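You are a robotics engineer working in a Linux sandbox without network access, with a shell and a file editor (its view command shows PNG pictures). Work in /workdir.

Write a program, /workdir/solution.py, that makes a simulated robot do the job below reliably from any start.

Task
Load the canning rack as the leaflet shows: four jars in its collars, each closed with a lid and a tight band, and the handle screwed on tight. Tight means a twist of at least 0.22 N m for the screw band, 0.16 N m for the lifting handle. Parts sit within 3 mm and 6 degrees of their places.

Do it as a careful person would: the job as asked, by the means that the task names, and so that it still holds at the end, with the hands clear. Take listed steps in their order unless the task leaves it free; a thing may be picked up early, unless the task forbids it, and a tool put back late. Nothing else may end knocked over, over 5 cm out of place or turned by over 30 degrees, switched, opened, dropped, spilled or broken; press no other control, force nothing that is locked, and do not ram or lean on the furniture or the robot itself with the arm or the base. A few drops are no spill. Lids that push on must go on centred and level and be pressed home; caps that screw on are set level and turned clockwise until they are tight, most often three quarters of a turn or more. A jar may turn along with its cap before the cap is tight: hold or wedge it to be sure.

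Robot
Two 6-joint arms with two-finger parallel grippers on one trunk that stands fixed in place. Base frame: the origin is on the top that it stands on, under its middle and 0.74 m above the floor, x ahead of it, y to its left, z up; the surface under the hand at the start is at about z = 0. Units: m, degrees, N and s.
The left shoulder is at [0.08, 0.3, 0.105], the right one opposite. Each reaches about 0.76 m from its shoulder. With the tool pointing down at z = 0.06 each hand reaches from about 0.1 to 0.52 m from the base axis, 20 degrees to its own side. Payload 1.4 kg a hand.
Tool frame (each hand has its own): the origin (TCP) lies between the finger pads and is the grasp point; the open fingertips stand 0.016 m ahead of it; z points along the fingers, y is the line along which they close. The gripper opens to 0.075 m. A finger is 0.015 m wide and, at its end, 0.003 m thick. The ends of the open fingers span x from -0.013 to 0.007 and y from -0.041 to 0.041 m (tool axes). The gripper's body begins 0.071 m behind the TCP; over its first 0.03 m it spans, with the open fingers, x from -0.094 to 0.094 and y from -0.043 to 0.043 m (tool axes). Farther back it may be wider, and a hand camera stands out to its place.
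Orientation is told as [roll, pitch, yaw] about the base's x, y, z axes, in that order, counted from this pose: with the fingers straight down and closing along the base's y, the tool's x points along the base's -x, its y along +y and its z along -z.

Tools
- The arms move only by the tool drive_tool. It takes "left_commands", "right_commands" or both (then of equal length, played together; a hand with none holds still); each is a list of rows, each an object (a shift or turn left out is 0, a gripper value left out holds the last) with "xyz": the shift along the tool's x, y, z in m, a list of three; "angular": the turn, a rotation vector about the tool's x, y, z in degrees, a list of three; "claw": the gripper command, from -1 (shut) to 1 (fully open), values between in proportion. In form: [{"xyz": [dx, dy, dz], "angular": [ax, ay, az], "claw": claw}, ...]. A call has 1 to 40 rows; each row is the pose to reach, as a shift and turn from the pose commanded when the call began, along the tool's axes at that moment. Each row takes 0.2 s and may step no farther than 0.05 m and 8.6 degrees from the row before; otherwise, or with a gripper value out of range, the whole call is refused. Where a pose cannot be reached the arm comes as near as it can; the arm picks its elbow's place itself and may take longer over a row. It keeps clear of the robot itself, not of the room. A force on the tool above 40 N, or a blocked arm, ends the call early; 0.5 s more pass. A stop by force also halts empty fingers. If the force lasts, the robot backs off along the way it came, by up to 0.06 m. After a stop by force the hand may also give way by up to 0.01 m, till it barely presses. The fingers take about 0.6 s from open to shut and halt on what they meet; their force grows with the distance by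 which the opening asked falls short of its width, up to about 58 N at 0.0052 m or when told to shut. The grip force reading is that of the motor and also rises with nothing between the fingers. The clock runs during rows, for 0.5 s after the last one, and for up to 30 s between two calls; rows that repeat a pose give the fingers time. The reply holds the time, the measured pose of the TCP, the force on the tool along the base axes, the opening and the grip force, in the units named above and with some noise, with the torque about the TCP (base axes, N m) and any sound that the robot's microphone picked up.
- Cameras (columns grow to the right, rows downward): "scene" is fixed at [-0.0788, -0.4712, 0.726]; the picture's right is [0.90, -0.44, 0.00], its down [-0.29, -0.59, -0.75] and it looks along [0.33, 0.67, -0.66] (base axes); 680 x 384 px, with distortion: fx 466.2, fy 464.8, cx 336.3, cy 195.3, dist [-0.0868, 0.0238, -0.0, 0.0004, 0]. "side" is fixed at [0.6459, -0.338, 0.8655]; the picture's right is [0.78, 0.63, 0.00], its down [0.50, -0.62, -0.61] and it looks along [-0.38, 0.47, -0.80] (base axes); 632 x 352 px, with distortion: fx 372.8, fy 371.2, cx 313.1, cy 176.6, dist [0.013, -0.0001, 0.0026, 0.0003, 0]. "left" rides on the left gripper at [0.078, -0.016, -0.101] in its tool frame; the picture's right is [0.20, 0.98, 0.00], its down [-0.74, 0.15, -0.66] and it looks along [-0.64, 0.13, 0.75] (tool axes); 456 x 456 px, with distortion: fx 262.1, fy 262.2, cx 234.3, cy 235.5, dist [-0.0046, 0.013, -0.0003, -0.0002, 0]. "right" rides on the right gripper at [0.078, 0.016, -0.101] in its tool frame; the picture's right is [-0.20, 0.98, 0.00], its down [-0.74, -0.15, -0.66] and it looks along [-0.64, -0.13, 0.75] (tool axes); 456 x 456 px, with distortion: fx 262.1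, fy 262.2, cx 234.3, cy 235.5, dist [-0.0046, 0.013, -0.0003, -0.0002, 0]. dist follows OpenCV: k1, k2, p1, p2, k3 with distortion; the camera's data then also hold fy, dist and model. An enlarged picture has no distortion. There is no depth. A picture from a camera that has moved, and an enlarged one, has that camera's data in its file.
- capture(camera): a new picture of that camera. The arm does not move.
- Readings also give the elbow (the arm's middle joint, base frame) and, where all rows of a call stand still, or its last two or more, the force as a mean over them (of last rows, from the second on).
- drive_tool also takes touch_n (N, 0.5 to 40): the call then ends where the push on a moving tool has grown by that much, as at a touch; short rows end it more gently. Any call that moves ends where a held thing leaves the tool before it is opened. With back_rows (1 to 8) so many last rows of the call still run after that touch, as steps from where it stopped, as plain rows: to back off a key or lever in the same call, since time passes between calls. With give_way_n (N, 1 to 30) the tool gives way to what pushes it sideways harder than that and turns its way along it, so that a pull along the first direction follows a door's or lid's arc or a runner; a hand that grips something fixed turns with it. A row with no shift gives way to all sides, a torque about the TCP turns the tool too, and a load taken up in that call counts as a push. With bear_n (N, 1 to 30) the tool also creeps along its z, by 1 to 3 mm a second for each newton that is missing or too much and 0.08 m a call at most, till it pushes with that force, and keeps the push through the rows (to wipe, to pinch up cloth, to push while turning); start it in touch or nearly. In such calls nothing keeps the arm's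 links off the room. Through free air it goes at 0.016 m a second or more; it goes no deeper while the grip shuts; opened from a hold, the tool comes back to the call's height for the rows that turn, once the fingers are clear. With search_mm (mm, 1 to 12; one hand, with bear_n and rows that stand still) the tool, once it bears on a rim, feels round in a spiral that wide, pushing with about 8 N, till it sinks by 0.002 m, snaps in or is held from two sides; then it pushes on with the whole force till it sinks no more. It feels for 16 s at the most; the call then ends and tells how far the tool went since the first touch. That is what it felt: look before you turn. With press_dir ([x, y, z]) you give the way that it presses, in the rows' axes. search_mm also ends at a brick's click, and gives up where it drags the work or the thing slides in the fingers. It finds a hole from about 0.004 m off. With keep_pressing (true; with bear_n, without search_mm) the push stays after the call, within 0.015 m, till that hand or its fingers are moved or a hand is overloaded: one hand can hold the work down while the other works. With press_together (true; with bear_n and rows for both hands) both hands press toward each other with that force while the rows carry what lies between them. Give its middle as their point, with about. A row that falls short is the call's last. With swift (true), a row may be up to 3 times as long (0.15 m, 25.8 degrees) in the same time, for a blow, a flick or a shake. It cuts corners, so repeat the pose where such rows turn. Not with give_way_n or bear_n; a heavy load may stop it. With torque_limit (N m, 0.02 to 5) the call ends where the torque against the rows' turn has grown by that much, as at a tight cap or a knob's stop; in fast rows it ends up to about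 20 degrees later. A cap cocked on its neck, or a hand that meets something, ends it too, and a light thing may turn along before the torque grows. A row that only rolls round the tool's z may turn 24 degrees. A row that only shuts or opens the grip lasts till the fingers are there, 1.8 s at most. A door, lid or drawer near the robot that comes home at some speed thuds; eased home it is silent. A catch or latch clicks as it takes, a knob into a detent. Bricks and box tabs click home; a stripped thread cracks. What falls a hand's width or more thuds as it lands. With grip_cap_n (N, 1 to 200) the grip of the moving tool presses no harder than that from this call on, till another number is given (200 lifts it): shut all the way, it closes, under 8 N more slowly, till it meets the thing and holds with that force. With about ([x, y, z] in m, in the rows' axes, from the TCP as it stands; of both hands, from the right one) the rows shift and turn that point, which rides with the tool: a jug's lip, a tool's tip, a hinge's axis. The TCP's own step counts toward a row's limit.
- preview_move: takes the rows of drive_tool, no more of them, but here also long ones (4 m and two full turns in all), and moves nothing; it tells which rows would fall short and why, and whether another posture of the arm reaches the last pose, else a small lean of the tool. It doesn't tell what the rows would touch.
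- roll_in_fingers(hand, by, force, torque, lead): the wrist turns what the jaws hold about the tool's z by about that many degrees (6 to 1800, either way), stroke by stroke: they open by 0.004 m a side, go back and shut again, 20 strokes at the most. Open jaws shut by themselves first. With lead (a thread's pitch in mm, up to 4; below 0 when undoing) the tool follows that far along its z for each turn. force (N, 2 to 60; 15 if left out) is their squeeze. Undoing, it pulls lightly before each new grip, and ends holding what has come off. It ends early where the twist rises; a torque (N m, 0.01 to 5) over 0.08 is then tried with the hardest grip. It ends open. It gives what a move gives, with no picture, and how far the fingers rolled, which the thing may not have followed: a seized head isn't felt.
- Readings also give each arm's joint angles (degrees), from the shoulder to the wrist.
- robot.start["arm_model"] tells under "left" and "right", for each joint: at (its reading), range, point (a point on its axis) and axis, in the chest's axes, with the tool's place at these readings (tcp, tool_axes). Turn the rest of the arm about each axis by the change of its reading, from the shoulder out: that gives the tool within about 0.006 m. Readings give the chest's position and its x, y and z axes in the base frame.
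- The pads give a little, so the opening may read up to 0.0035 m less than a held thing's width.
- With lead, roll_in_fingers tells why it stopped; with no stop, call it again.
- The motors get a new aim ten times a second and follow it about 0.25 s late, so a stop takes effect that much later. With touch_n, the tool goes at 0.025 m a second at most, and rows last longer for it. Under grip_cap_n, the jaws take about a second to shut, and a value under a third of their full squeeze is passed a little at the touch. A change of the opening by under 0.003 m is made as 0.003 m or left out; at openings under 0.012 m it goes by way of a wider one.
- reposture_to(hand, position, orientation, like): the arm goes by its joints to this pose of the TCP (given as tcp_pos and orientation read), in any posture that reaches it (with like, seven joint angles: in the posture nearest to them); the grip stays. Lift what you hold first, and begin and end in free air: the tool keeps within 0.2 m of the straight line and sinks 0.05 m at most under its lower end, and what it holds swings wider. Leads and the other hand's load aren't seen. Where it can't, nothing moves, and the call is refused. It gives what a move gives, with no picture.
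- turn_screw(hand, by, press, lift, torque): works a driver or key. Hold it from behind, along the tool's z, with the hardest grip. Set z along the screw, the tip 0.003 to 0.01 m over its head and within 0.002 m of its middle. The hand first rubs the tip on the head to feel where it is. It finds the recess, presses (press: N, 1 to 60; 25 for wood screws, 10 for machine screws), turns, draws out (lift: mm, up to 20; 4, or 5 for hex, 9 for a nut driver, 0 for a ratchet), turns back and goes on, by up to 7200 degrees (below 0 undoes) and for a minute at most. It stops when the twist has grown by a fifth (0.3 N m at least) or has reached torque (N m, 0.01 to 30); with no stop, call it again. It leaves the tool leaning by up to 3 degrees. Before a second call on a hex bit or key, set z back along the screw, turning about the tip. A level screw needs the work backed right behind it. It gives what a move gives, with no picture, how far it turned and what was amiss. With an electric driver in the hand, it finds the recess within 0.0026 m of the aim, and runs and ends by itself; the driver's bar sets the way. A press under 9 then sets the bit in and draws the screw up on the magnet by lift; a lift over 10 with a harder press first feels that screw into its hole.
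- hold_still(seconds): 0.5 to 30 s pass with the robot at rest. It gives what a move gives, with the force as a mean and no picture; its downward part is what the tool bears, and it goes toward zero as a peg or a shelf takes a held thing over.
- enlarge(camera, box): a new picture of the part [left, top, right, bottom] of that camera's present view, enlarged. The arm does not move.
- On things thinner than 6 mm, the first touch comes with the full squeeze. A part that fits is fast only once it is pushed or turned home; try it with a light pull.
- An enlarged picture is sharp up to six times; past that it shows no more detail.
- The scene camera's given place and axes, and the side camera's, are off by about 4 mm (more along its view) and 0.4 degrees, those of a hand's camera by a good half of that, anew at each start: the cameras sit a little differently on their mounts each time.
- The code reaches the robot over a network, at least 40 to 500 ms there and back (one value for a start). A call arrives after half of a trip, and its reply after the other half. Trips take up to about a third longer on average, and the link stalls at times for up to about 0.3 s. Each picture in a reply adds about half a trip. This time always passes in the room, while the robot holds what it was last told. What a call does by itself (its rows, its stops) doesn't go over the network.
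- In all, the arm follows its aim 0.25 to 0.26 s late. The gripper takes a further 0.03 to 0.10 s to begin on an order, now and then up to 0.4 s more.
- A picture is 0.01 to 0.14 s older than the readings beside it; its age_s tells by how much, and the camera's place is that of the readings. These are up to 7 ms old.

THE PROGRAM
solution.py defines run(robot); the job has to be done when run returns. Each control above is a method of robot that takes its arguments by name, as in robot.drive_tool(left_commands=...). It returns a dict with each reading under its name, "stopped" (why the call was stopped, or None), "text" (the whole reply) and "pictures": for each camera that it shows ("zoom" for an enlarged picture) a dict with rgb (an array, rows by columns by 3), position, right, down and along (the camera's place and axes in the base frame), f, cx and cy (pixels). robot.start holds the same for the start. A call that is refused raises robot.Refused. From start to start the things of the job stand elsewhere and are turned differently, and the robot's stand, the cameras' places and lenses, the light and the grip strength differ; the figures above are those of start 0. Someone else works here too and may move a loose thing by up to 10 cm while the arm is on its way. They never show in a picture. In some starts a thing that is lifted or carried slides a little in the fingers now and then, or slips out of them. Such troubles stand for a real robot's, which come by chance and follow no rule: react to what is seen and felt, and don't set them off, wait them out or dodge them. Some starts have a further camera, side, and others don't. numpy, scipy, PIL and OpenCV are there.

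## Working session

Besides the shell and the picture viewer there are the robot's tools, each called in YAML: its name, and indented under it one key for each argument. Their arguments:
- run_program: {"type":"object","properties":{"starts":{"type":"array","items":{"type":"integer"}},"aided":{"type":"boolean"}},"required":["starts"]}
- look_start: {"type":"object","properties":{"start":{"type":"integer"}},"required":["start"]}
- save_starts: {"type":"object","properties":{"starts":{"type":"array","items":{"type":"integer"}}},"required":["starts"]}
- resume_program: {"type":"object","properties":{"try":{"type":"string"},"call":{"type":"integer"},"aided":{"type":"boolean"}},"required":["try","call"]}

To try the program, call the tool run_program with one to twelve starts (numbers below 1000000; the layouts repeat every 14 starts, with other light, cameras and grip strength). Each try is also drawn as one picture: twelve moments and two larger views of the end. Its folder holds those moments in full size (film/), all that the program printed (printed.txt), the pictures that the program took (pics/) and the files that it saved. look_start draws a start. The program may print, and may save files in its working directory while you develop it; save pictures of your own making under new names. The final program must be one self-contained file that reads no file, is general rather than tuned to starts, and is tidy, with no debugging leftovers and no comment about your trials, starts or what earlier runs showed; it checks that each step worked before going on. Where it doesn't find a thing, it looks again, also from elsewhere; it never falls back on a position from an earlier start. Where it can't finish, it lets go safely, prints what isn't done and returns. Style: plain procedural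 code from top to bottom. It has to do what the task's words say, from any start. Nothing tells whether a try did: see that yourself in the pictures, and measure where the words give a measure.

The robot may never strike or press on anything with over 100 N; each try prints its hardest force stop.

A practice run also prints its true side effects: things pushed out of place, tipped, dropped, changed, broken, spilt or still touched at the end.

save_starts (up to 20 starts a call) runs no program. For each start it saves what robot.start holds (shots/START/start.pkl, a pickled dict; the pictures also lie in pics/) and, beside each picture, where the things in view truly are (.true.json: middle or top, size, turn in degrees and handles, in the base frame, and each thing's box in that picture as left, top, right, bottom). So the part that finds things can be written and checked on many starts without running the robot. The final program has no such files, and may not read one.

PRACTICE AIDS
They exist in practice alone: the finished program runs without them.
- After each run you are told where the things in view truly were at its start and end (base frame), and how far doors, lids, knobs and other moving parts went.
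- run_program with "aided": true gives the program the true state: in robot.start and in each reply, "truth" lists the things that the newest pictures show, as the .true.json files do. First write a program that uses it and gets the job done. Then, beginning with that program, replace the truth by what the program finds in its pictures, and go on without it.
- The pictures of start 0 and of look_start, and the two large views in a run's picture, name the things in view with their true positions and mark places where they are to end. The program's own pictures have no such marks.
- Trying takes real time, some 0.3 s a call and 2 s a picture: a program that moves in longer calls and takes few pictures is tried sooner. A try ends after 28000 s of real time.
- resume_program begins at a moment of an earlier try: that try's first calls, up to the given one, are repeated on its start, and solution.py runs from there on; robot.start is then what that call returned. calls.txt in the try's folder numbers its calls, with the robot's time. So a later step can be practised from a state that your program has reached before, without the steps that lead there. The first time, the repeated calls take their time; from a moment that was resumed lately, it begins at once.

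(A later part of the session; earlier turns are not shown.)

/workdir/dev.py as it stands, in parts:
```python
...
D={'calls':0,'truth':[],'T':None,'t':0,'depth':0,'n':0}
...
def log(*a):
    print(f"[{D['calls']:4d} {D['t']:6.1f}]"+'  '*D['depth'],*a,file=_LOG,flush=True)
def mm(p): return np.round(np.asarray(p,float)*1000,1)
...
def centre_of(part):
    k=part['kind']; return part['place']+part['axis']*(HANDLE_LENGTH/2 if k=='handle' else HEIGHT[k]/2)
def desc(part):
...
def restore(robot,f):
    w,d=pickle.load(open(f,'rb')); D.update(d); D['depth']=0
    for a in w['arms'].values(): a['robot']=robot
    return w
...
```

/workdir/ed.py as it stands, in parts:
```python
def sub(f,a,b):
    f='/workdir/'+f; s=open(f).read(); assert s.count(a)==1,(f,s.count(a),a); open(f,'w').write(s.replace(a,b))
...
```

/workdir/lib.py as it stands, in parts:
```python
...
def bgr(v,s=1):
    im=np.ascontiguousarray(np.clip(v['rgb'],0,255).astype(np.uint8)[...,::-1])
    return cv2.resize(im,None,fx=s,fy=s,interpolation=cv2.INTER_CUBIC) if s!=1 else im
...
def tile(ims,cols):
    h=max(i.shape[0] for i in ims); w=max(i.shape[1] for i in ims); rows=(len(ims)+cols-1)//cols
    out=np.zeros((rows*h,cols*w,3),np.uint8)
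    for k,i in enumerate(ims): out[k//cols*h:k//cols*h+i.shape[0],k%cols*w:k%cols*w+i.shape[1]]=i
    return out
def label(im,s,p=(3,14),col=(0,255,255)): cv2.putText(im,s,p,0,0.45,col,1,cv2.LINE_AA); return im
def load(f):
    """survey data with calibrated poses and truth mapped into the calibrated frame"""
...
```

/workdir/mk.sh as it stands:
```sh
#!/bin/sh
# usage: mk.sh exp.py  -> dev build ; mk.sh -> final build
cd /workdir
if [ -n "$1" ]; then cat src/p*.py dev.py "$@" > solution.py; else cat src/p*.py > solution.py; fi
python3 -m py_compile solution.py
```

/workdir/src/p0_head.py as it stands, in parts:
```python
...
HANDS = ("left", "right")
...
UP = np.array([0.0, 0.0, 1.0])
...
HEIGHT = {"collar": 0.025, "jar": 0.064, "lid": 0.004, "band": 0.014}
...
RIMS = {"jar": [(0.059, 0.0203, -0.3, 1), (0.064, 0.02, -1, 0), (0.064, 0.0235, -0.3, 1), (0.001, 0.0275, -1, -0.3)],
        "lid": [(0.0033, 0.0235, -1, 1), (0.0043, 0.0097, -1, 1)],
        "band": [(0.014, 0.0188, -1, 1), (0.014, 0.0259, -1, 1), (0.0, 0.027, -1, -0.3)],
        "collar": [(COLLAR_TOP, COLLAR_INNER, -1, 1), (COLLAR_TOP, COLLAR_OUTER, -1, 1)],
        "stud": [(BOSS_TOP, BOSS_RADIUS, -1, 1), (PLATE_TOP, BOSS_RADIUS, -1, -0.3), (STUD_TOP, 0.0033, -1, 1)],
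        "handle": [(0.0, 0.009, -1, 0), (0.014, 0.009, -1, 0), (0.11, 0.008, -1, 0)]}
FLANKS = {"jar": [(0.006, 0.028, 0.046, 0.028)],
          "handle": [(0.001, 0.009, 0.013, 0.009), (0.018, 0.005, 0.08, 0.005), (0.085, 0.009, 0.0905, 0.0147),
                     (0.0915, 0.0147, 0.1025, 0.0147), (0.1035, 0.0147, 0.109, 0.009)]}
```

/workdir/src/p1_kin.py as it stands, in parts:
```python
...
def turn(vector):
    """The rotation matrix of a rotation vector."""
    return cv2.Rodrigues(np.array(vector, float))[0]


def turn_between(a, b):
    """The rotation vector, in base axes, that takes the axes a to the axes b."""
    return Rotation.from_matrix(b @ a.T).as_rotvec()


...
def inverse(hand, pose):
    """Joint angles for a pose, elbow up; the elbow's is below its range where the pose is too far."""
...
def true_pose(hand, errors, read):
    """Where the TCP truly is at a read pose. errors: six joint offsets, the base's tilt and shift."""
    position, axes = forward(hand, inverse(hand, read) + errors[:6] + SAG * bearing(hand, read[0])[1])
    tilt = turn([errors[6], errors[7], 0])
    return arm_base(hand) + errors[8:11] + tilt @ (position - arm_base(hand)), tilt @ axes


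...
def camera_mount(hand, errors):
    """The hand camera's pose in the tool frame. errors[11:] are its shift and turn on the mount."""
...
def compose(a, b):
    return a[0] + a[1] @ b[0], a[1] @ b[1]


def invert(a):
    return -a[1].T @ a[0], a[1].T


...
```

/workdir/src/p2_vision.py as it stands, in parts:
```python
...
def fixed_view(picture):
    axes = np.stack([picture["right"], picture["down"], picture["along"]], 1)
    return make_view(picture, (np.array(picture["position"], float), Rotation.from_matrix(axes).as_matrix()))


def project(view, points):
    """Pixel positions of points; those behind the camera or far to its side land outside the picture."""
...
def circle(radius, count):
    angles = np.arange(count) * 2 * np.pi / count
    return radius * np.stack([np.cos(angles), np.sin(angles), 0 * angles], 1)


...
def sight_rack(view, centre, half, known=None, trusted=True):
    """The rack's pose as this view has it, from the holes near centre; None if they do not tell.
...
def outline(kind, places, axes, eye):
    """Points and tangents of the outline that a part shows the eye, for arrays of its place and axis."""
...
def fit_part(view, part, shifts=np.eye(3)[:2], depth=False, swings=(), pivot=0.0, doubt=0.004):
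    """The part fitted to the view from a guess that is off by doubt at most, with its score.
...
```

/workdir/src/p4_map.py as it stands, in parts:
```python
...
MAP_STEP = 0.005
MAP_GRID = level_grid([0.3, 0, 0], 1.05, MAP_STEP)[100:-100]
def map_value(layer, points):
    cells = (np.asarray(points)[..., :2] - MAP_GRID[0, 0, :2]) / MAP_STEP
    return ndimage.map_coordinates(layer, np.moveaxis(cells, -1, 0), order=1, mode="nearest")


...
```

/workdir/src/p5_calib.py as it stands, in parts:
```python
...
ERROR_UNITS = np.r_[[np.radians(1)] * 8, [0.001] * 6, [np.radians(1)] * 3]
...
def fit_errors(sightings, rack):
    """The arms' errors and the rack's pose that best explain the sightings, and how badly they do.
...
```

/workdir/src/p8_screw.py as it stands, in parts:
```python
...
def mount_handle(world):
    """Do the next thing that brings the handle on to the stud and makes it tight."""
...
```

View /tmp/a.png

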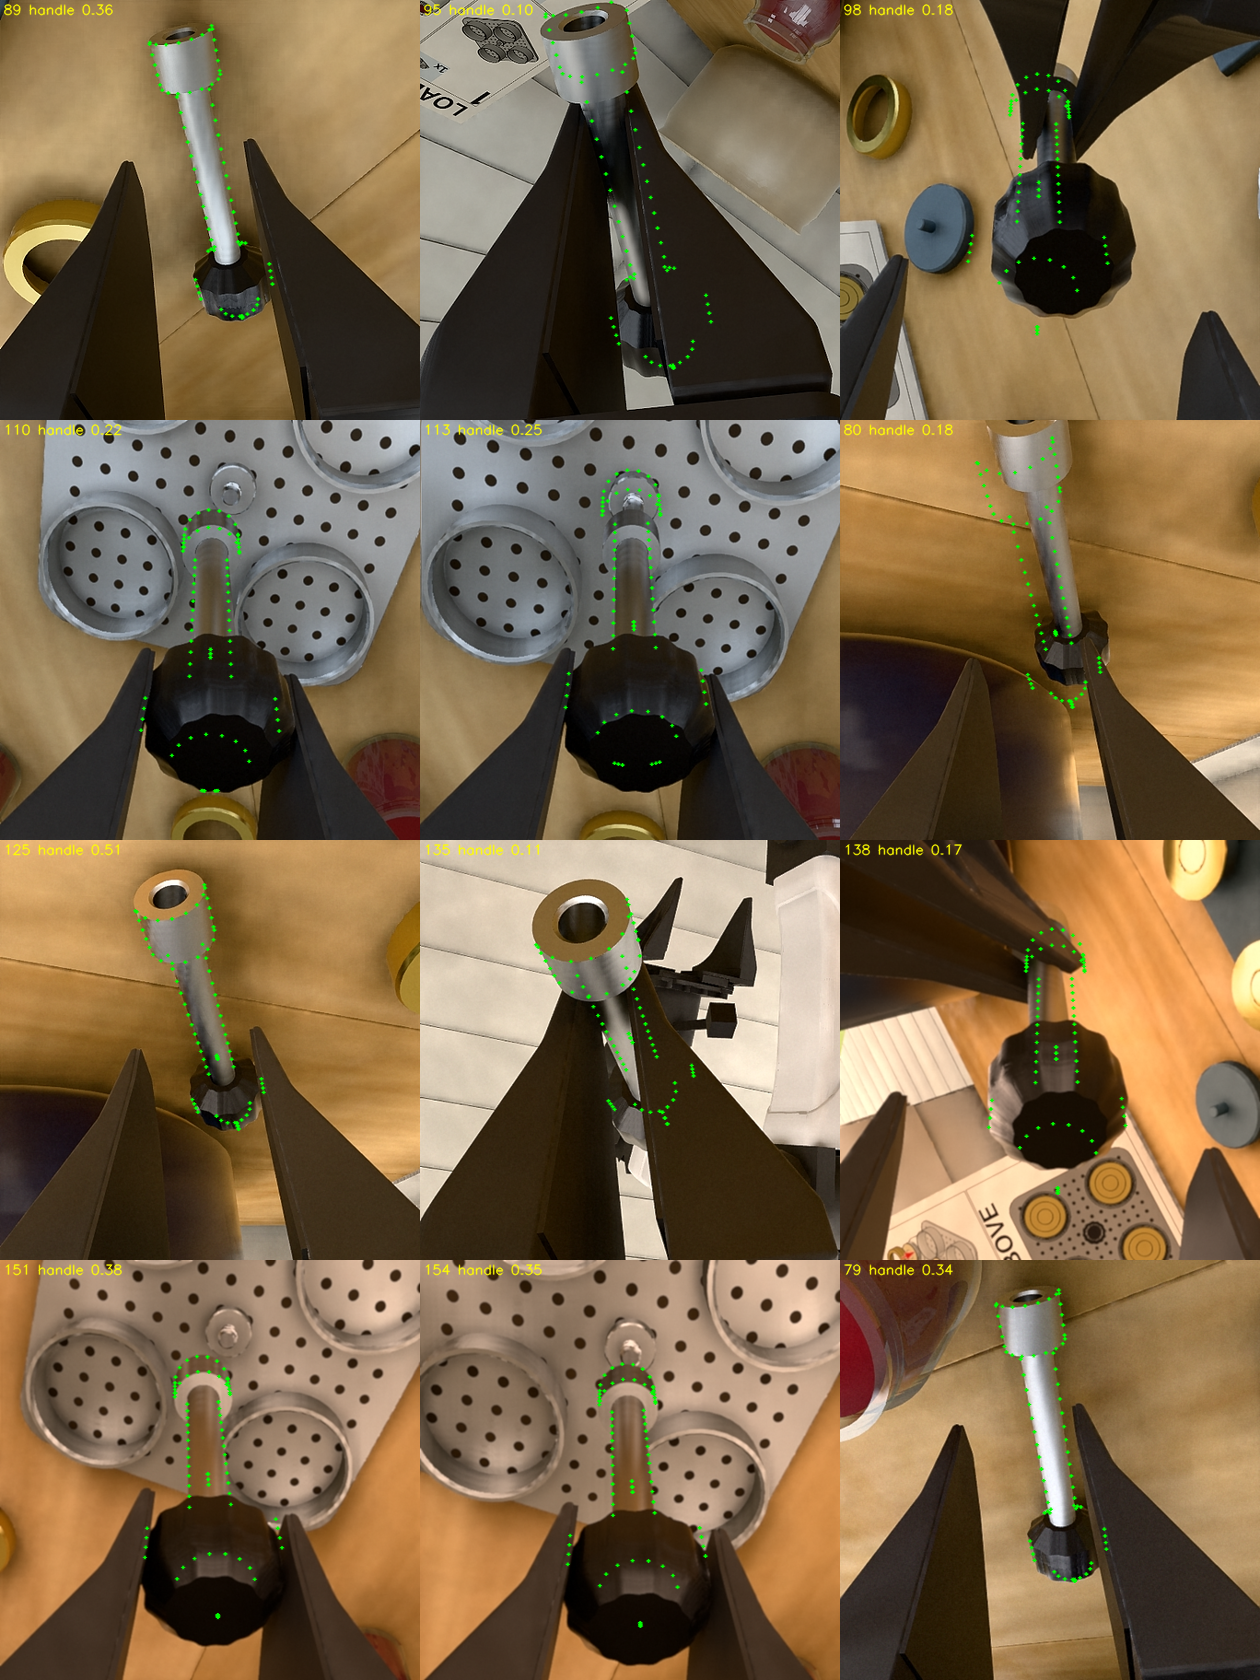

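```bash
cd /workdir && ls runs/031_start2/pics | sed -n 40,90p | grep json | tr '\n' ' '; cat runs/031_start2/pics/054_right.json 2>/dev/null | head -c 900; sed -n 30,56p runs/031_start2/calls.txt | tr '\n' ';'
```

```text
041_right.json 045_right.json 049_right.json 052_right.json 056_right.json 060_right.json 063_right.json 067_right.json 071_right.json 075_right.json 078_right.json 082_right.json 086_right.json 089_right.json 093_right.json 097_right.json 102_left.json 105_left.json 109_left.json 112_left.json 116_left.json 119_left.json 124_right.json 128_right.json 131_right.json 30 34.8 s drive_tool;31 35.0 s capture;32 36.9 s drive_tool;33 37.1 s capture;34 39.1 s drive_tool;35 39.2 s capture;36 47.4 s drive_tool;37 48.2 s drive_tool;38 48.3 s capture;39 51.9 s drive_tool;40 52.7 s drive_tool;41 52.9 s capture;42 56.5 s drive_tool;43 57.3 s drive_tool;44 57.4 s capture;45 60.9 s drive_tool;46 61.8 s drive_tool;47 61.9 s capture;48 65.2 s drive_tool;49 66.0 s drive_tool;50 66.1 s capture;51 68.0 s drive_tool;52 68.8 s drive_tool;53 68.9 s capture;54 72.5 s drive_tool;55 73.4 s drive_tool;56 73.5 s capture;
```

```bash
cd /workdir && cat runs/031_start2/pics/045_right.json; cat > t40.py <<'E'
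from lib import *
from PIL import Image
ims=[];S=[]
for n in (45,49,52,56,60,63,67,71,75,78):
    j=json.load(open(f'runs/031_start2/pics/{n:03d}_right.json')); j['rgb']=np.array(Image.open(f'runs/031_start2/pics/{n:03d}_right.png').convert('RGB'))
    if 'f' not in j: j['f']=j['fx']
    v=fixed_view(j); read=compose(v['pose'],invert(camera_mount('right',np.zeros(17))))
    seen=sight_rack(v,np.array([.2,-.145,0]),0.2,(np.array([.2,-.145,0]),np.eye(3)),False)
    print(n,read[0]*1000,np.degrees(inverse('right',read)),seen and (seen[0]*1000,np.degrees(turn_between(turn(UP*np.radians(13)),seen[1]))))
    S.append((read,compose(invert(v['pose']),seen)))
    ims.append(label(bgr(v),str(n)))
cv2.imwrite('/tmp/a.png',tile(ims[:5],3))
rack=(np.array([.2,-.145,0]),turn(UP*np.radians(13)))
for drop in (None,0,1,2,3,4):
    s=[x for k,x in enumerate(S[:5]) if k!=drop]
    e,r,m=fit_errors({'right':s},rack); print(drop,m,r[0],e['right']/ERROR_UNITS)
E
python3 t40.py
```

```text
{"position": [0.1045, -0.2067, 0.2144], "right": [-0.6852, 0.7279, 0.0242], "down": [0.5163, 0.4622, 0.721], "along": [0.5137, 0.5066, -0.6925], "f": 262.1, "cx": 234.3, "cy": 235.5, "fy": 262.2, "dist": [-0.0046, 0.013, -0.0003, -0.0002, 0], "model": "radial", "age_s": 0.028}45 [ 167.445 -144.356  121.399] [ 55.082 -13.487 116.562  71.604  -0.293   0.178] (array([ 178.44 , -159.249,   -0.48 ]), array([-0.689,  5.529,  0.721]))
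49 [ 179.735 -158.637  117.274] [ 37.815 -15.79  119.82   75.71    0.279  62.634] (array([ 176.036, -150.317,    3.102]), array([0.878, 5.441, 0.174]))
52 [ 122.242 -218.083  139.751] [ 51.645 -51.726 130.256  76.406  -0.771  -0.279] (array([ 173.425, -162.259,  -13.42 ]), array([-2.427,  5.187,  1.982]))
56 [ 174.623 -163.341  116.234] [ 63.124 -17.514 121.382  75.816   0.51  -62.381] (array([ 181.934, -162.403,   -3.054]), array([-1.548,  5.518,  0.334]))
60 [ 183.598 -160.191  106.014] [ 48.645  -9.236 117.317  71.572   0.135  -0.012] (array([ 179.171, -157.057,    1.83 ]), array([-0.046,  5.693,  0.206]))
63 [ 170.766 -166.024  121.348] [ 50.47  -16.997 119.109  72.474   0.077   0.085] (array([ 176.974, -157.628,   -0.233]), array([-0.395,  5.545,  0.818]))
67 [ 177.063 -159.155  116.727] [ 38.099 -16.41  120.396  75.571   0.114  62.249] (array([ 175.896, -150.161,    2.69 ]), array([0.865, 5.506, 0.191]))
71 [ 122.242 -217.09   140.567] [ 53.037 -51.065 129.879  76.516   0.201   0.918] (array([ 173.25 , -162.884,  -13.128]), array([-2.517,  5.237,  1.947]))
75 [ 172.548 -163.28   116.275] [ 63.401 -17.694 121.449  75.876   0.243 -61.631] (array([ 181.465, -161.985,   -3.243]), array([-1.549,  5.473,  0.518]))
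78 [ 183.619 -160.001  106.264] [ 48.805  -9.174 117.215  71.646   0.124  -0.592] (array([ 179.219, -156.916,    1.973]), array([-0.078,  5.679,  0.175]))
None 2.0005755948368593 [ 0.207 -0.15   0.   ] [ 0.016  0.052  0.265 -4.086  3.613  0.958 -0.066 -0.64  -0.     0.     2.133 -1.369  0.627  1.411  0.109 -0.02  -0.005]
0 1.9917174991401967 [ 0.207 -0.15   0.   ] [ 0.014  0.051  0.268 -4.122  3.699  1.054 -0.027 -0.596  0.    -0.     2.459 -1.392  0.636  1.741  0.079 -0.037 -0.005]
1 2.006626999050854 [ 0.207 -0.149  0.   ] [ 0.017  0.043  0.231 -4.214  3.603  1.098 -0.165 -0.686 -0.     0.     1.994 -1.618  0.624  1.107 -0.002  0.006 -0.005]
2 0.6061873387845387 [ 0.206 -0.151  0.   ] [-0.003 -0.189 -0.017 -3.459  3.554  0.78  -0.085 -0.693 -0.     0.    -0.717 -1.444  0.739  0.743  0.127  0.001 -0.006]
3 2.0812794971639454 [ 0.207 -0.15   0.   ] [ 0.014  0.109  0.23  -4.203  3.581  0.963 -0.108 -0.58   0.     0.     2.058 -1.401  0.16   1.075  0.148 -0.026 -0.   ]
4 2.092904974745562 [ 0.207 -0.15   0.   ] [ 0.014  0.068  0.232 -4.093  3.563  1.019 -0.077 -0.673  0.     0.     1.913 -1.297  0.466  1.384  0.105 -0.037 -0.003]
```

```bash
cd /workdir && cat >> t40.py <<'E'
s=[x for k,x in enumerate(S) if k%5!=2]
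e,r,m=fit_errors({'right':s},rack); e=e['right']
for read,seen in S:
    def res(d):
        own=e.copy(); own[1]+=d[0]; own[2]+=d[1]
        p,a=compose(compose(true_pose('right',own,read),camera_mount('right',own)),seen)
        return np.r_[(p-r[0])/0.0005,turn_between(r[1],a)/np.radians(.15)]
    f=least_squares(res,[0,0]); print(np.degrees(inverse('right',read))[1].round(),res([0,0]).round(1),np.degrees(f.x),f.fun.round(1))
E
python3 t40.py | tail -10
```

```text
-13.0 [-0.7  1.  -0.   0.1  0.   0.6] [-0.045  0.046] [-0.9  0.7 -0.1  0.1  0.   0.6]
-16.0 [ 0.1 -0.4  0.4  0.  -0.3 -0.9] [ 0.095 -0.041] [ 0.2 -0.3  0.1 -0.2 -0.  -0.9]
-52.0 [ -1.8 -10.2  -5.8  -9.6   1.2   1.1] [-0.943 -0.192] [ 1.4 -6.   2.9 -3.7 -3.5  1.1]
-18.0 [ 0.8 -0.6 -0.3 -0.4  0.2  0.3] [-0.071  0.011] [ 0.8 -0.5  0.1 -0.   0.   0.3]
-9.0 [ 0.6 -0.6 -0.3  0.3  0.1 -0.7] [ 0.005 -0.009] [ 0.6 -0.5 -0.2  0.3  0.1 -0.7]
-17.0 [-1.   0.2  0.6 -0.4 -0.3  1.2] [ 0.094 -0.056] [-0.8  0.5  0.5 -0.6 -0.1  1.2]
-16.0 [-0.2  0.1  0.   0.1  0.1 -0.9] [ 0.011 -0.01 ] [-0.1  0.2  0.   0.1  0.1 -0.9]
-51.0 [ -2.5 -10.   -5.1  -9.5   1.6   1. ] [-0.979 -0.163] [ 0.5 -5.9  3.4 -3.4 -3.   1.1]
-18.0 [-0.2  0.5 -0.5 -0.3 -0.   1.5] [-0.129  0.061] [-0.3  0.2 -0.2  0.1 -0.2  1.5]
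-9.0 [ 0.6 -0.2  0.1  0.2 -0.  -0.9] [-0.011  0.024] [ 0.4 -0.4 -0.1  0.1  0.  -0.9]
```

```bash
cd /workdir && cat ed.py && python3 - <<'E'
from ed import *
sub('dev.py',"            snd=[","""            if D.get('all') and n=='drive_tool':
                for h in HANDS:
                    if h+'_commands' in k: log('   >',h[0],len(k[h+'_commands']),mm(r[h+'_tcp_pos']),r[h+'_orientation'],'F',r[h+'_contact_force'],'M',r[h+'_moment'],'w',r[h+'_gripper_width'],{a:b for a,b in k.items() if 'commands' not in a and a!='press_dir'},(r['stopped'] or '')[:90])
            snd=[""")
sub('dev.py',"else HEIGHT[k]/2)","else HEIGHT.get(k,0)/2)")
E
cat > exp.py <<'E'
def main(robot):
    world=restore(robot,'/workdir/runs/031_start10/ckpt/74.pkl'); D['all']=True
    mount_handle(world)
E
./mk.sh exp.py
```

```text
def sub(f,a,b):
    f='/workdir/'+f; s=open(f).read(); assert s.count(a)==1,(f,s.count(a),a); open(f,'w').write(s.replace(a,b))
def between(f,a,b,new):
    f='/workdir/'+f; s=open(f).read(); i=s.index(a); j=s.index(b,i) if b else len(s); open(f,'w').write(s[:i]+new+s[j:])
```

resume_program:
  try: "031_start10"
  call: 74
  aided: true

```text
start 10: the program ran to its end; ended at 140 s after 12 calls; force stops 0; side effects: none; picture: runs/032_start10/film.png
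truly, at the start (base frame, m): canning rack middle [0.246, -0.21, 0.012], turned -154.0 degrees; currant jelly jar middle [0.448, -0.111, 0.032], turned -121.0 degrees; sealing lid middle [0.323, 0.091, 0.026], turned -112.0 degrees; currant jelly jar middle [0.167, 0.043, 0.032], turned 127.0 degrees; sealing lid middle [0.292, 0.013, 0.026], turned -112.0 degrees; currant jelly jar middle [0.308, -0.469, 0.032], turned 15.0 degrees; sealing lid middle [0.294, -0.571, 0.026], turned -95.0 degrees; currant jelly jar middle [0.205, -0.776, 0.032], turned 83.0 degrees; sealing lid middle [0.286, -0.654, 0.026], turned -95.0 degrees; lifting handle middle [0.283, -0.756, 0.012], turned -111.0 degrees; screw band middle [0.076, -0.121, 0.007], turned -116.0 degrees; screw band middle [0.433, -0.312, 0.007], turned -27.0 degrees; screw band middle [0.131, -0.555, 0.007], turned 111.0 degrees; screw band middle [0.521, -0.59, 0.007], turned 15.0 degrees; handle stand middle [0.44, -0.465, 0.011], turned -90.0 degrees; stoneware crock middle [0.585, 0.2, 0.076], turned -90.0 degrees
truly, at the end (base frame, m): canning rack middle [0.246, -0.21, 0.012], turned -154.0 degrees; currant jelly jar middle [0.448, -0.111, 0.032], turned -121.0 degrees; sealing lid middle [0.323, 0.091, 0.026], turned -112.0 degrees; currant jelly jar middle [0.167, 0.043, 0.032], turned 127.0 degrees; sealing lid middle [0.292, 0.013, 0.026], turned -112.0 degrees; currant jelly jar middle [0.308, -0.469, 0.032], turned 15.0 degrees; sealing lid middle [0.294, -0.571, 0.026], turned -95.0 degrees; currant jelly jar middle [0.205, -0.776, 0.032], turned 83.0 degrees; sealing lid middle [0.286, -0.654, 0.026], turned -95.0 degrees; lifting handle middle [0.283, -0.756, 0.012], turned -111.0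 degrees; screw band middle [0.076, -0.121, 0.007], turned -116.0 degrees; screw band middle [0.433, -0.312, 0.007], turned -27.0 degrees; screw band middle [0.131, -0.555, 0.007], turned 111.0 degrees; screw band middle [0.521, -0.59, 0.007], turned 15.0 degrees; lid stand middle [0.29, -0.612, 0.012], turned -95.0 degrees; lid stand middle [0.307, 0.052, 0.012], turned -112.0 degrees
```

```bash
cd /workdir && cut -c1-260 runs/032_start10/log.txt
```

```text
[  74  123.6] CKPT 74 ['collar', 'collar', 'collar', 'collar']
[  74  123.6]   shaft_grip inf None
[  74  123.6]   shaft_grip 1.44 r [ 264.2 -745.4   18.9] q [-58.  56.  46.  74.  10. -43.] lean 10
[  75  127.5]        > r 11 [ 245.3 -684.3  123.1] [-9.6, 3.7, -15.9] F [-3.3, 4.0, -2.0] M [0.04, 0.01, -0.02] w 0.0304 {} 
[  77  130.8]        > r 6 [ 261.8 -734.5   59.3] [-9.9, 3.9, -15.4] F [-3.9, 7.3, -1.7] M [0.0, -0.08, 0.01] w 0.0304 {} 
[  78  132.4]        > r 3 [ 260.8 -735.8   56.8] [-10.0, 3.7, -15.6] F [-4.3, 5.9, -0.6] M [-0.03, 0.0, -0.01] w 0.0304 {} 
[  79  132.4]     fit handle@[ 235.6 -738.6    9.2] sc 0.36 ax [0.963, -0.264, 0.06] err [7.9 0.9 0.5] tilt 86 yaw -111.0 moved [-0.6  0.2  0. ]
[  80  133.8]          > r 2 [ 260.3 -734.1   55.7] [-9.9, 3.8, -16.0] F [2.1, -3.0, -0.1] M [-0.04, -0.04, 0.02] w 0.0304 {} 
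[  81  134.9]          > r 2 [ 259.9 -733.9   56.6] [-10.0, 3.5, -16.3] F [0.2, 0.4, -0.6] M [-0.01, 0.02, 0.01] w 0.0304 {} 
[  82  135.9]          > r 2 [ 259.9 -734.    56.7] [-10.0, 3.5, -16.3] F [0.0, -0.9, 0.3] M [0.03, 0.0, 0.02] w 0.0304 {} 
[  83  137.0]          > r 2 [ 261.3 -734.1   58.6] [-9.8, 3.4, -16.5] F [4.3, -6.0, 0.9] M [0.02, 0.04, -0.06] w 0.0304 {} 
[  83  137.0]     settle left 1.9
[  84  138.1]        > r 3 [ 260.9 -734.2   56.9] [-9.8, 3.4, -16.6] F [-0.1, 0.6, 0.0] M [-0.02, 0.06, -0.02] w 0.0304 {'touch_n': 6} stopped in row 1 (right hand): the force on the tool changed by as much as was asked; the 
[  85  139.9]        > r 6 [ 241.3 -684.1  121.6] [-9.8, 3.2, -16.5] F [1.8, -3.1, 1.0] M [0.01, -0.03, 0.05] w 0.0304 {} 
[  86  139.9]   pick_up False r [ 243.9 -695.4  116.8] q [-57.  40.  52.  84.   9. -41.] lean 10 F [1.8, -3.1, 1.0] M [0.01, -0.03, 0.05] w 0.0304 g 0.1
[  86  139.9] END
```

```bash
cd /workdir && cat > t41.py <<'E'
from lib import *
from scipy.optimize import minimize
V=[pickle.load(open(f'runs/{d}/views/{n:04d}_fit.pkl','rb')) for d,n in (('031_start8',98),('031_start8',110),('031_start8',113),('031_start1',138),('031_start1',151),('031_start1',154))]
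for v in V:
    v['rgb']=v['rgb'].astype(np.float32); t=[t for t in v['truth'] if t['name']=='lifting handle'][0]; v['c']=v['T'][0]+v['T'][1]@np.array(t['centre']); v['t']=t
print(V[0]['t'])
def setm(m):
    RIMS['knob']=[(m[0],m[1],-1,0),(m[2],m[1],0,1),(0.11,m[3],-1,1)]
    RIMS['socket']=[(0.014,0.009,-1,0.7),(0,0.009,-1,0)]; FLANKS['socket']=[(0.001,0.009,0.013,0.009),(0.018,0.005,0.05,0.005)]
def fitk(v,part):
    k=fit_part(v,{**part,'kind':'knob'},v['pose'][1].T[:2],True,doubt=0.01)
    return k
ims=[]
for m in ([.0905,.0147,.1025,.009],[.0905,.015,.103,.0095],[.0905,.0153,.1035,.0095],[.091,.015,.104,.009],[.091,.015,.103,.009],[.090,.015,.103,.0085]):
    setm(m); out=[]
    for v in V:
        k=fitk(v,v['guess'])
        s=fit_part(v,{**k,'kind':'socket'},[],False,np.array([v['pose'][1][:,0],np.cross(v['pose'][1][:,0],k['axis'])]),0.097,0.008)
        out.append((round(k['score'],2),round(s['score'],2),np.round((s['place']+s['axis']*.055-v['c'])*1000,1).tolist()))
        if m[1]==.015 and m[3]==.0095:
            im=bgr(v); sc=420/im.shape[0]; im=cv2.resize(im,None,fx=sc,fy=sc,interpolation=cv2.INTER_CUBIC); im=(255*(im/255.)**0.6).astype(np.uint8)
            for p in (k,s):
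                pts,_=outline(p['kind'],p['place'],p['axis'],v['pose'][0])
                for u in (project(v,pts)+0.5)*sc-0.5: cv2.circle(im,tuple(int(x*16) for x in u),16,(0,255,0),-1,cv2.LINE_AA,4)
            ims.append(im)
    print(m,*out)
cv2.imwrite('/tmp/a.png',tile(ims,3))
E
python3 t41.py
```

```text
{'name': 'lifting handle', 'centre': [0.296, 0.035, 0.176], 'size': [0.03, 0.03, 0.11], 'yaw': -165.0, 'tilt': 55, 'foot_top_z': [0.131, 0.221], 'c': array([0.304, 0.036, 0.176])}
[0.0905, 0.0147, 0.1025, 0.009] (np.float64(0.39), np.float64(0.25), [1.0, -2.0, -4.0]) (np.float64(0.18), np.float64(0.34), [1.7, 4.6, -4.7]) (np.float64(0.19), np.float64(0.35), [-0.5, -0.3, -4.9]) (np.float64(0.51), np.float64(0.26), [2.7, 0.6, -0.1]) (np.float64(0.23), np.float64(0.6), [0.9, -0.7, 0.2]) (np.float64(0.16), np.float64(0.58), [0.2, -0.1, -1.6])
[0.0905, 0.015, 0.103, 0.0095] (np.float64(0.49), np.float64(0.26), [1.2, -2.3, -4.6]) (np.float64(0.2), np.float64(0.32), [1.7, 4.7, -3.5]) (np.float64(0.22), np.float64(0.33), [-0.6, -0.5, -3.7]) (np.float64(0.49), np.float64(0.25), [6.7, 0.5, -2.1]) (np.float64(0.23), np.float64(0.6), [0.5, -0.1, -1.1]) (np.float64(0.17), np.float64(0.58), [0.1, 0.9, -2.6])
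[0.0905, 0.0153, 0.1035, 0.0095] (np.float64(0.46), np.float64(0.25), [3.2, -5.0, -8.1]) (np.float64(0.25), np.float64(0.34), [1.6, 4.8, -3.6]) (np.float64(0.24), np.float64(0.34), [-0.5, -0.2, -4.4]) (np.float64(0.44), np.float64(0.23), [9.0, -0.7, -3.7]) (np.float64(0.25), np.float64(0.59), [0.6, 0.5, -1.8]) (np.float64(0.24), np.float64(0.58), [0.0, 0.8, -2.6])
[0.091, 0.015, 0.104, 0.009] (np.float64(0.43), np.float64(0.25), [2.1, -3.7, -6.3]) (np.float64(0.17), np.float64(0.32), [2.0, 4.8, -4.5]) (np.float64(0.2), np.float64(0.32), [-0.5, -0.3, -4.8]) (np.float64(0.45), np.float64(0.24), [8.0, -0.4, -3.2]) (np.float64(0.24), np.float64(0.59), [0.9, 0.1, -1.1]) (np.float64(0.15), np.float64(0.51), [0.4, 0.9, -2.7])
[0.091, 0.015, 0.103, 0.009] (np.float64(0.41), np.float64(0.25), [1.4, -2.8, -5.0]) (np.float64(0.17), np.float64(0.32), [2.0, 4.6, -3.6]) (np.float64(0.19), np.float64(0.29), [0.1, 4.5, -5.6]) (np.float64(0.46), np.float64(0.25), [6.4, 0.5, -2.0]) (np.float64(0.24), np.float64(0.59), [1.0, -0.6, 0.1]) (np.float64(0.14), np.float64(0.56), [-0.0, 0.5, -3.1])
[0.09, 0.015, 0.103, 0.0085] (np.float64(0.38), np.float64(0.25), [2.0, -3.4, -6.0]) (np.float64(0.13), np.float64(0.3), [2.7, 5.4, -5.1]) (np.float64(0.14), np.float64(0.34), [-0.1, 1.3, -8.4]) (np.float64(0.44), np.float64(0.22), [7.2, 0.1, -2.5]) (np.float64(0.21), np.float64(0.56), [1.0, -0.1, -0.3]) (np.float64(0.15), np.float64(0.57), [0.1, 0.6, -2.9])
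```

View /tmp/a.png

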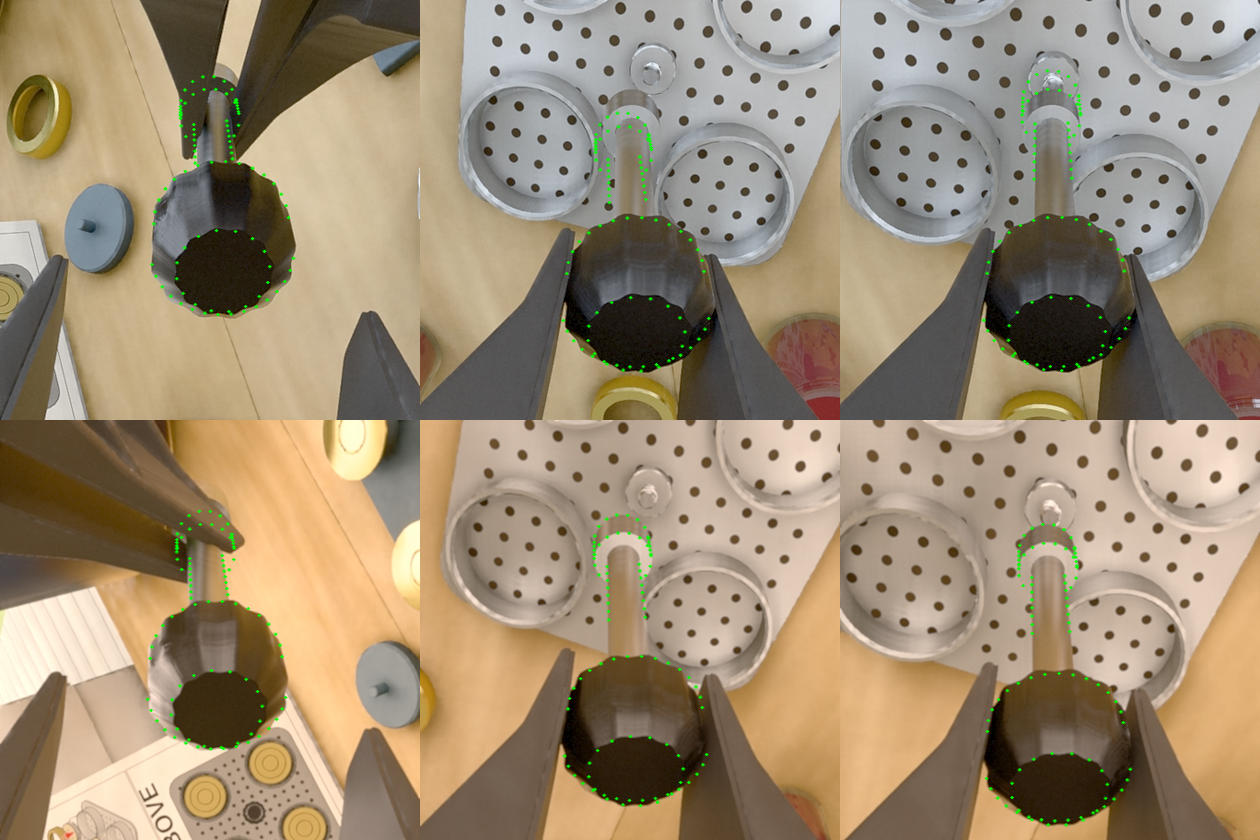

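```bash
cd /workdir && sed -n 75,83p runs/031_start1/calls.txt | tr '\n' ';'; sed -n 121,126p runs/031_start1/calls.txt | tr '\n' ';'; python3 - <<'E'
from lib import *
for n in (80,125):
    v=pickle.load(open(f'runs/031_start1/views/{n:04d}_fit.pkl','rb'))
    print(v['read'][0],np.degrees(inverse('right',v['read'])),v['pose'][0],v['guess'],v['lens'][[0,0,1],[0,2,2]],[t for t in v['truth'] if 'handle' in t['name']][0])
E
ls runs/031_start1/pics | grep zoom; for f in runs/031_start1/pics/*zoom.json; do cat $f | cut -c1-400; echo; done | head -3
```

```text
75 123.8 s drive_tool;76 126.0 s drive_tool;77 126.1 s capture;78 128.1 s drive_tool;79 129.7 s drive_tool;80 129.7 s enlarge;81 131.6 s drive_tool;82 131.7 s capture;83 134.9 s drive_tool;121 191.0 s drive_tool;122 191.0 s capture;123 193.1 s drive_tool;124 194.6 s drive_tool;125 194.7 s enlarge;126 195.7 s drive_tool;[ 0.406 -0.28   0.054] [  0.635   5.488 116.268  34.726 -13.072 -29.847] [ 0.295 -0.319  0.109] {'kind': 'handle', 'place': array([ 0.369, -0.289,  0.009]), 'axis': array([0.854, 0.516, 0.06 ]), 'score': np.float64(0.4619837214031605), 'merit': np.float64(0.4619837214031605)} [510.6 214.8 329.9] {'name': 'lifting handle', 'centre': [0.42, -0.265, 0.012], 'size': [0.03, 0.03, 0.11], 'yaw': -64.0, 'tilt': 86, 'foot_top_z': [-0.012, 0.037], 'c': array([ 0.415, -0.262,  0.012])}
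[ 0.397 -0.281  0.05 ] [  0.564   5.932 116.106  37.124 -12.99  -29.902] [ 0.289 -0.319  0.11 ] {'kind': 'handle', 'place': array([ 0.369, -0.289,  0.009]), 'axis': array([0.85 , 0.524, 0.06 ]), 'score': np.float64(0.4530308743165475), 'merit': np.float64(0.4530308743165475)} [533.2 222.4 301. ] {'name': 'lifting handle', 'centre': [0.42, -0.265, 0.012], 'size': [0.03, 0.03, 0.11], 'yaw': -64.0, 'tilt': 86, 'foot_top_z': [-0.012, 0.037], 'c': array([ 0.415, -0.262,  0.012])}
096_zoom.json
096_zoom.png
148_zoom.json
148_zoom.png
159_zoom.json
159_zoom.png
163_zoom.json
163_zoom.png
177_zoom.json
177_zoom.png
180_zoom.json
180_zoom.png
181_zoom.json
181_zoom.png
{"position": [0.2992, -0.3286, 0.1085], "right": [-0.3805, 0.9216, 0.0766], "down": [0.3879, 0.0839, 0.9179], "along": [0.8395, 0.379, -0.3893], "f": 510.6, "cx": 214.8, "cy": 329.9, "age_s": 0.125}

{"position": [0.2938, -0.3293, 0.1095], "right": [-0.3767, 0.9221, 0.0884], "down": [0.4224, 0.086, 0.9023], "along": [0.8244, 0.3772, -0.422], "f": 533.2, "cx": 222.4, "cy": 301.0, "age_s": 0.11}
```

```bash
cd /workdir && cat mock.py t39.py; python3 - <<'E'
import json,glob
seen={}
for f in glob.glob('/workdir/shots/1/pics/*.true.json')+glob.glob('/workdir/shots/2/pics/*.true.json'):
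    j=json.load(open(f)); 
    for t in (j if isinstance(j,list) else j.get('things',j)):
        if any(k in t['name'] for k in('pot','crock','leaflet','stand')): seen[t['name']]=t
for t in seen.values(): print(t)
E
```

```text
from lib import *
LAY=pickle.load(open('layouts.pkl','rb'))
NAMES={'jar':'currant jelly jar','lid':'sealing lid','band':'screw band','handle':'lifting handle'}
def put(reply,hand,pose):
    reply[hand+'_tcp_pos']=pose[0]; reply[hand+'_orientation']=Rotation.from_matrix(pose[1]@TOOL_DOWN.T).as_euler('xyz',degrees=True)
class Mock:
    def __init__(s): s.reply={'stopped':None}; s.watch=None
    def drive_tool(s,**k):
        for h in HANDS:
            if h+'_commands' in k:
                p=read_pose(s.reply,h)
                for r in k[h+'_commands']:
                    q=(p[0]+p[1]@np.array(r.get('xyz',[0,0,0.])),p[1]@turn(np.radians(r.get('angular',[0,0,0.]))))
                    put(s.reply,h,q)
                    if 'claw' in r: s.reply[h+'_gripper_width']=(r['claw']+1)/2*OPENING
                    if s.watch: s.watch(h)
        return s.reply
def mock_world(n,kinds=('jar','lid','band','handle')):
    L=LAY[n]; rb=Mock()
    for h in HANDS: put(rb.reply,h,stance(h,60,0.16,0.17,10)); rb.reply[h+'_gripper_width']=0.075
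    w={'arms':{h:{'robot':rb,'hand':h,'errors':ERROR_MEAN.copy(),'reply':rb.reply,'held':None} for h in HANDS},'parts':[],'failed':[],'load':['collar']*4,'handle_on':False,'tight':set()}
    tall=np.zeros(MAP_GRID.shape[:2],bool); low=tall.copy()
    for t in L:
        c=np.array(t['centre']); R=turn(UP*np.radians(t['yaw'])); k=[a for a,b in NAMES.items() if b==t['name']]
        if t['name']=='canning rack': w['rack']=(at_height(c,0),R)
        elif k==['handle']:
            ax=unit(R@[0,-1,0.07])
            if 'handle' in kinds: w['parts'].append({'kind':'handle','place':c-ax*0.055,'axis':ax,'merit':1})
        elif k:
            if k[0] in kinds: w['parts'].append({**upright(k[0],c-UP*HEIGHT[k[0]]/2),'merit':1})
        else:
            loc=np.abs((MAP_GRID-at_height(c,0))@R); inside=(loc[...,0]<t['size'][0]/2)&(loc[...,1]<t['size'][1]/2)
            if 'pot' in t['name'] or 'crock' in t['name']: inside=np.hypot(loc[...,0],loc[...,1])<t['size'][1]/2
            (tall if t['size'][2]>0.05 else low)[inside]=True
    w['to_tall']=distance_to(tall)-distance_to(~tall); w['to_low']=distance_to(low|tall)
    return w,rb
def pd(arm,pose): return f"{arm['hand'][0]} {np.round(pose[0]*1000)} q {np.round(np.degrees(joints_for(arm,pose)))}"
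from mock import *
import time
def job(n):
    w,rb=mock_world(n,('handle',)); w['load']=['band']*4; A=w['arms']; H=w['parts'][0]; out=[]
    grips={h:shaft_grip(w,a,H) for h,a in A.items()}
    rng={h:turning_range(w,a,at_height(w['rack'][0],0.116),0.046) for h,a in A.items()}
    out.append(f"{n} handle {np.round(middle_of(H),2)} rack {np.round(w['rack'][0][:2],2)} grips { {h[0]:round(float(g[0]),1) for h,g in grips.items()} } strokes { {h[0]:round(np.degrees(r[0]-r[1])) for h,r in rng.items()} }")
    plans=[]
    for t in A.values():
        f,l=rng[t['hand']]; slow=8/(f-l) if f-l>1 else np.inf
        plans+=[(grips[a['hand']][0]+slow+3*(a is t),a,t,f,l) for a in A.values()]
    c,arm,taker,f,l=min(plans,key=lambda p:p[0]); pose=grips[arm['hand']][1]
    out.append(f"   pick {pd(arm,pose)} cost {c:.1f} tilt {np.degrees(np.arcsin(pose[1][2,1])):.0f} lean {np.degrees(np.arcsin(pose[1][2,0])):.0f}")
    w['parts']=[]
    if arm is taker:
        held=held_by(pose,H); spot=free_spot(w,list(A.values()),'handle'); c2,p2=best_pose(w,arm,held,at_height(spot,0.0128))
        H=moved_part(p2,held); arm=other_arm(w,arm); c3,pose=shaft_grip(w,arm,H); out.append(f"   relay {np.round(spot,2)} {c2:.1f} then {c3:.1f}")
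    arm['held']=held_by(pose,H); put(rb.reply,arm['hand'],forward(arm['hand'],joints_for(arm,way_up(arm,pose,'handle')[1]))); rb.reply[arm['hand']+'_gripper_width']=0.009
    t0=time.time()
    try: m=meeting(w,arm,taker)
    except RuntimeError: m=None
    if m is None: return '\n'.join(out+['   NO MEETING'])
    out.append(f"   meet {pd(arm,m[0])} | {pd(taker,m[1])} {time.time()-t0:.1f}s")
    G=[]
    def watch(h):
        a=A[h]; b=arm_balls(a,joints_now(a),tool_balls(a)); o=obstacles_for(w,a); G.append(gaps(w,o,b)[:2]+(ball_gap(b,o[1]),ball_gap(b[:-9],b[-4:]),joint_room(joints_now(a))))
    rb.watch=watch; s='   '
    def rep(tag):
        nonlocal s; s+=f"{tag} {np.round(np.min(G,0)*[1000,1000,1000,1000,57]).astype(int).tolist()} "; G.clear()
    travel(w,arm,m[0]); rep('giver'); go_to(w,taker,backed(m[1],0.06),0.056); rep('taker')
    rb.watch=None; slide(taker,m[1]); taker['held']=held_by(m[1],moved_part(m[0],arm['held']),'knob'); arm['held']=None; rb.reply[taker['hand']+'_gripper_width']=0.029;rb.reply[arm['hand']+'_gripper_width']=0.04
    slide(arm,backed(m[0],0.06)); rb.watch=watch
    way,yaw=way_to_stud(taker,w['rack'][0],np.arange(f,l+0.5,-0.2))
    park(w,arm); rep('park'); go_to(w,taker,way[0]); rep('to stud')
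    out.append(s+f" yaw {np.degrees(f-yaw):.0f} leans {[round(np.degrees(np.arccos(-p[1][2,2]))) for p in way]}")
    return '\n'.join(out)
import multiprocessing as mp
with mp.Pool(2) as P: print('\n'.join(P.map(job,range(14))))
{'name': 'enamel canning pot', 'centre': [0.589, -0.309, 0.083], 'size': [0.248, 0.242, 0.165], 'yaw': -89.0, 'tilt': 0, 'foot_top_z': [0.0, 0.165]}
{'name': 'canning leaflet', 'centre': [0.637, 0.185, 0.133], 'size': [0.42, 0.193, 0.265], 'yaw': -90.0, 'tilt': 0, 'foot_top_z': [0.0, 0.265], 'box': [-7, 230, 283, 477]}
{'name': 'handle stand', 'centre': [0.44, -0.365, 0.011], 'size': [0.056, 0.056, 0.021], 'yaw': -90.0, 'tilt': 0, 'foot_top_z': [0.0, 0.021]}
{'name': 'stoneware crock', 'centre': [0.585, 0.3, 0.076], 'size': [0.24, 0.234, 0.153], 'yaw': -90.0, 'tilt': 0, 'foot_top_z': [0.0, 0.153], 'box': [128, 203, 294, 376]}
```

```bash
cd /workdir && cat > t42.py <<'E'
from lib import *
LAY=pickle.load(open('layouts.pkl','rb')); ims=[]
for d,n in (('031_start8',8),('031_start1',1),('031_start10',10),('030_start3',3),('030_start5',5)):
    f=sorted(glob.glob(f'runs/{d}/ckpt/*.pkl'),key=lambda f:int(f.split('/')[-1][:-4]))[0]
    w,D=pickle.load(open(f,'rb')); T=D['T']
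    im=np.zeros(w['to_tall'].shape+(3,),np.uint8); im[w['bare']]=(90,140,180); im[w['to_tall']<0]=(60,0,160)
    im=cv2.resize(im,None,fx=2,fy=2,interpolation=cv2.INTER_NEAREST)
    for t in LAY[n]:
        c=np.array(t['centre']); R=turn(UP*np.radians(t['yaw']))
        if 'pot' in t['name'] or 'crock' in t['name']: pts=c+circle(t['size'][1]/2,60)
        elif 'leaflet' in t['name']: pts=c+np.concatenate([np.linspace(a,b,15) for a,b in zip(np.array([[1,1,0],[1,-1,0],[-1,-1,0],[-1,1,0]]),np.array([[1,-1,0],[-1,-1,0],[-1,1,0],[1,1,0]]))])*t['size']/2@R.T
        else: continue
        pts=pts+T[0]; print(n,t['name'],np.round(map_value(w['to_tall'],pts).max()*1000))
        cv2.polylines(im,[(((pts-MAP_GRID[0,0])[:,1::-1]/MAP_STEP+.5)*2).astype(np.int32)],True,(0,255,0))
    ims.append(im[60:330,60:-60])
cv2.imwrite('/tmp/a.png',tile(ims,2))
E
python3 t42.py
```

```text
8 enamel canning pot 37.0
1 enamel canning pot 27.0
1 canning leaflet 12.0
10 stoneware crock 52.0
3 enamel canning pot 28.0
```

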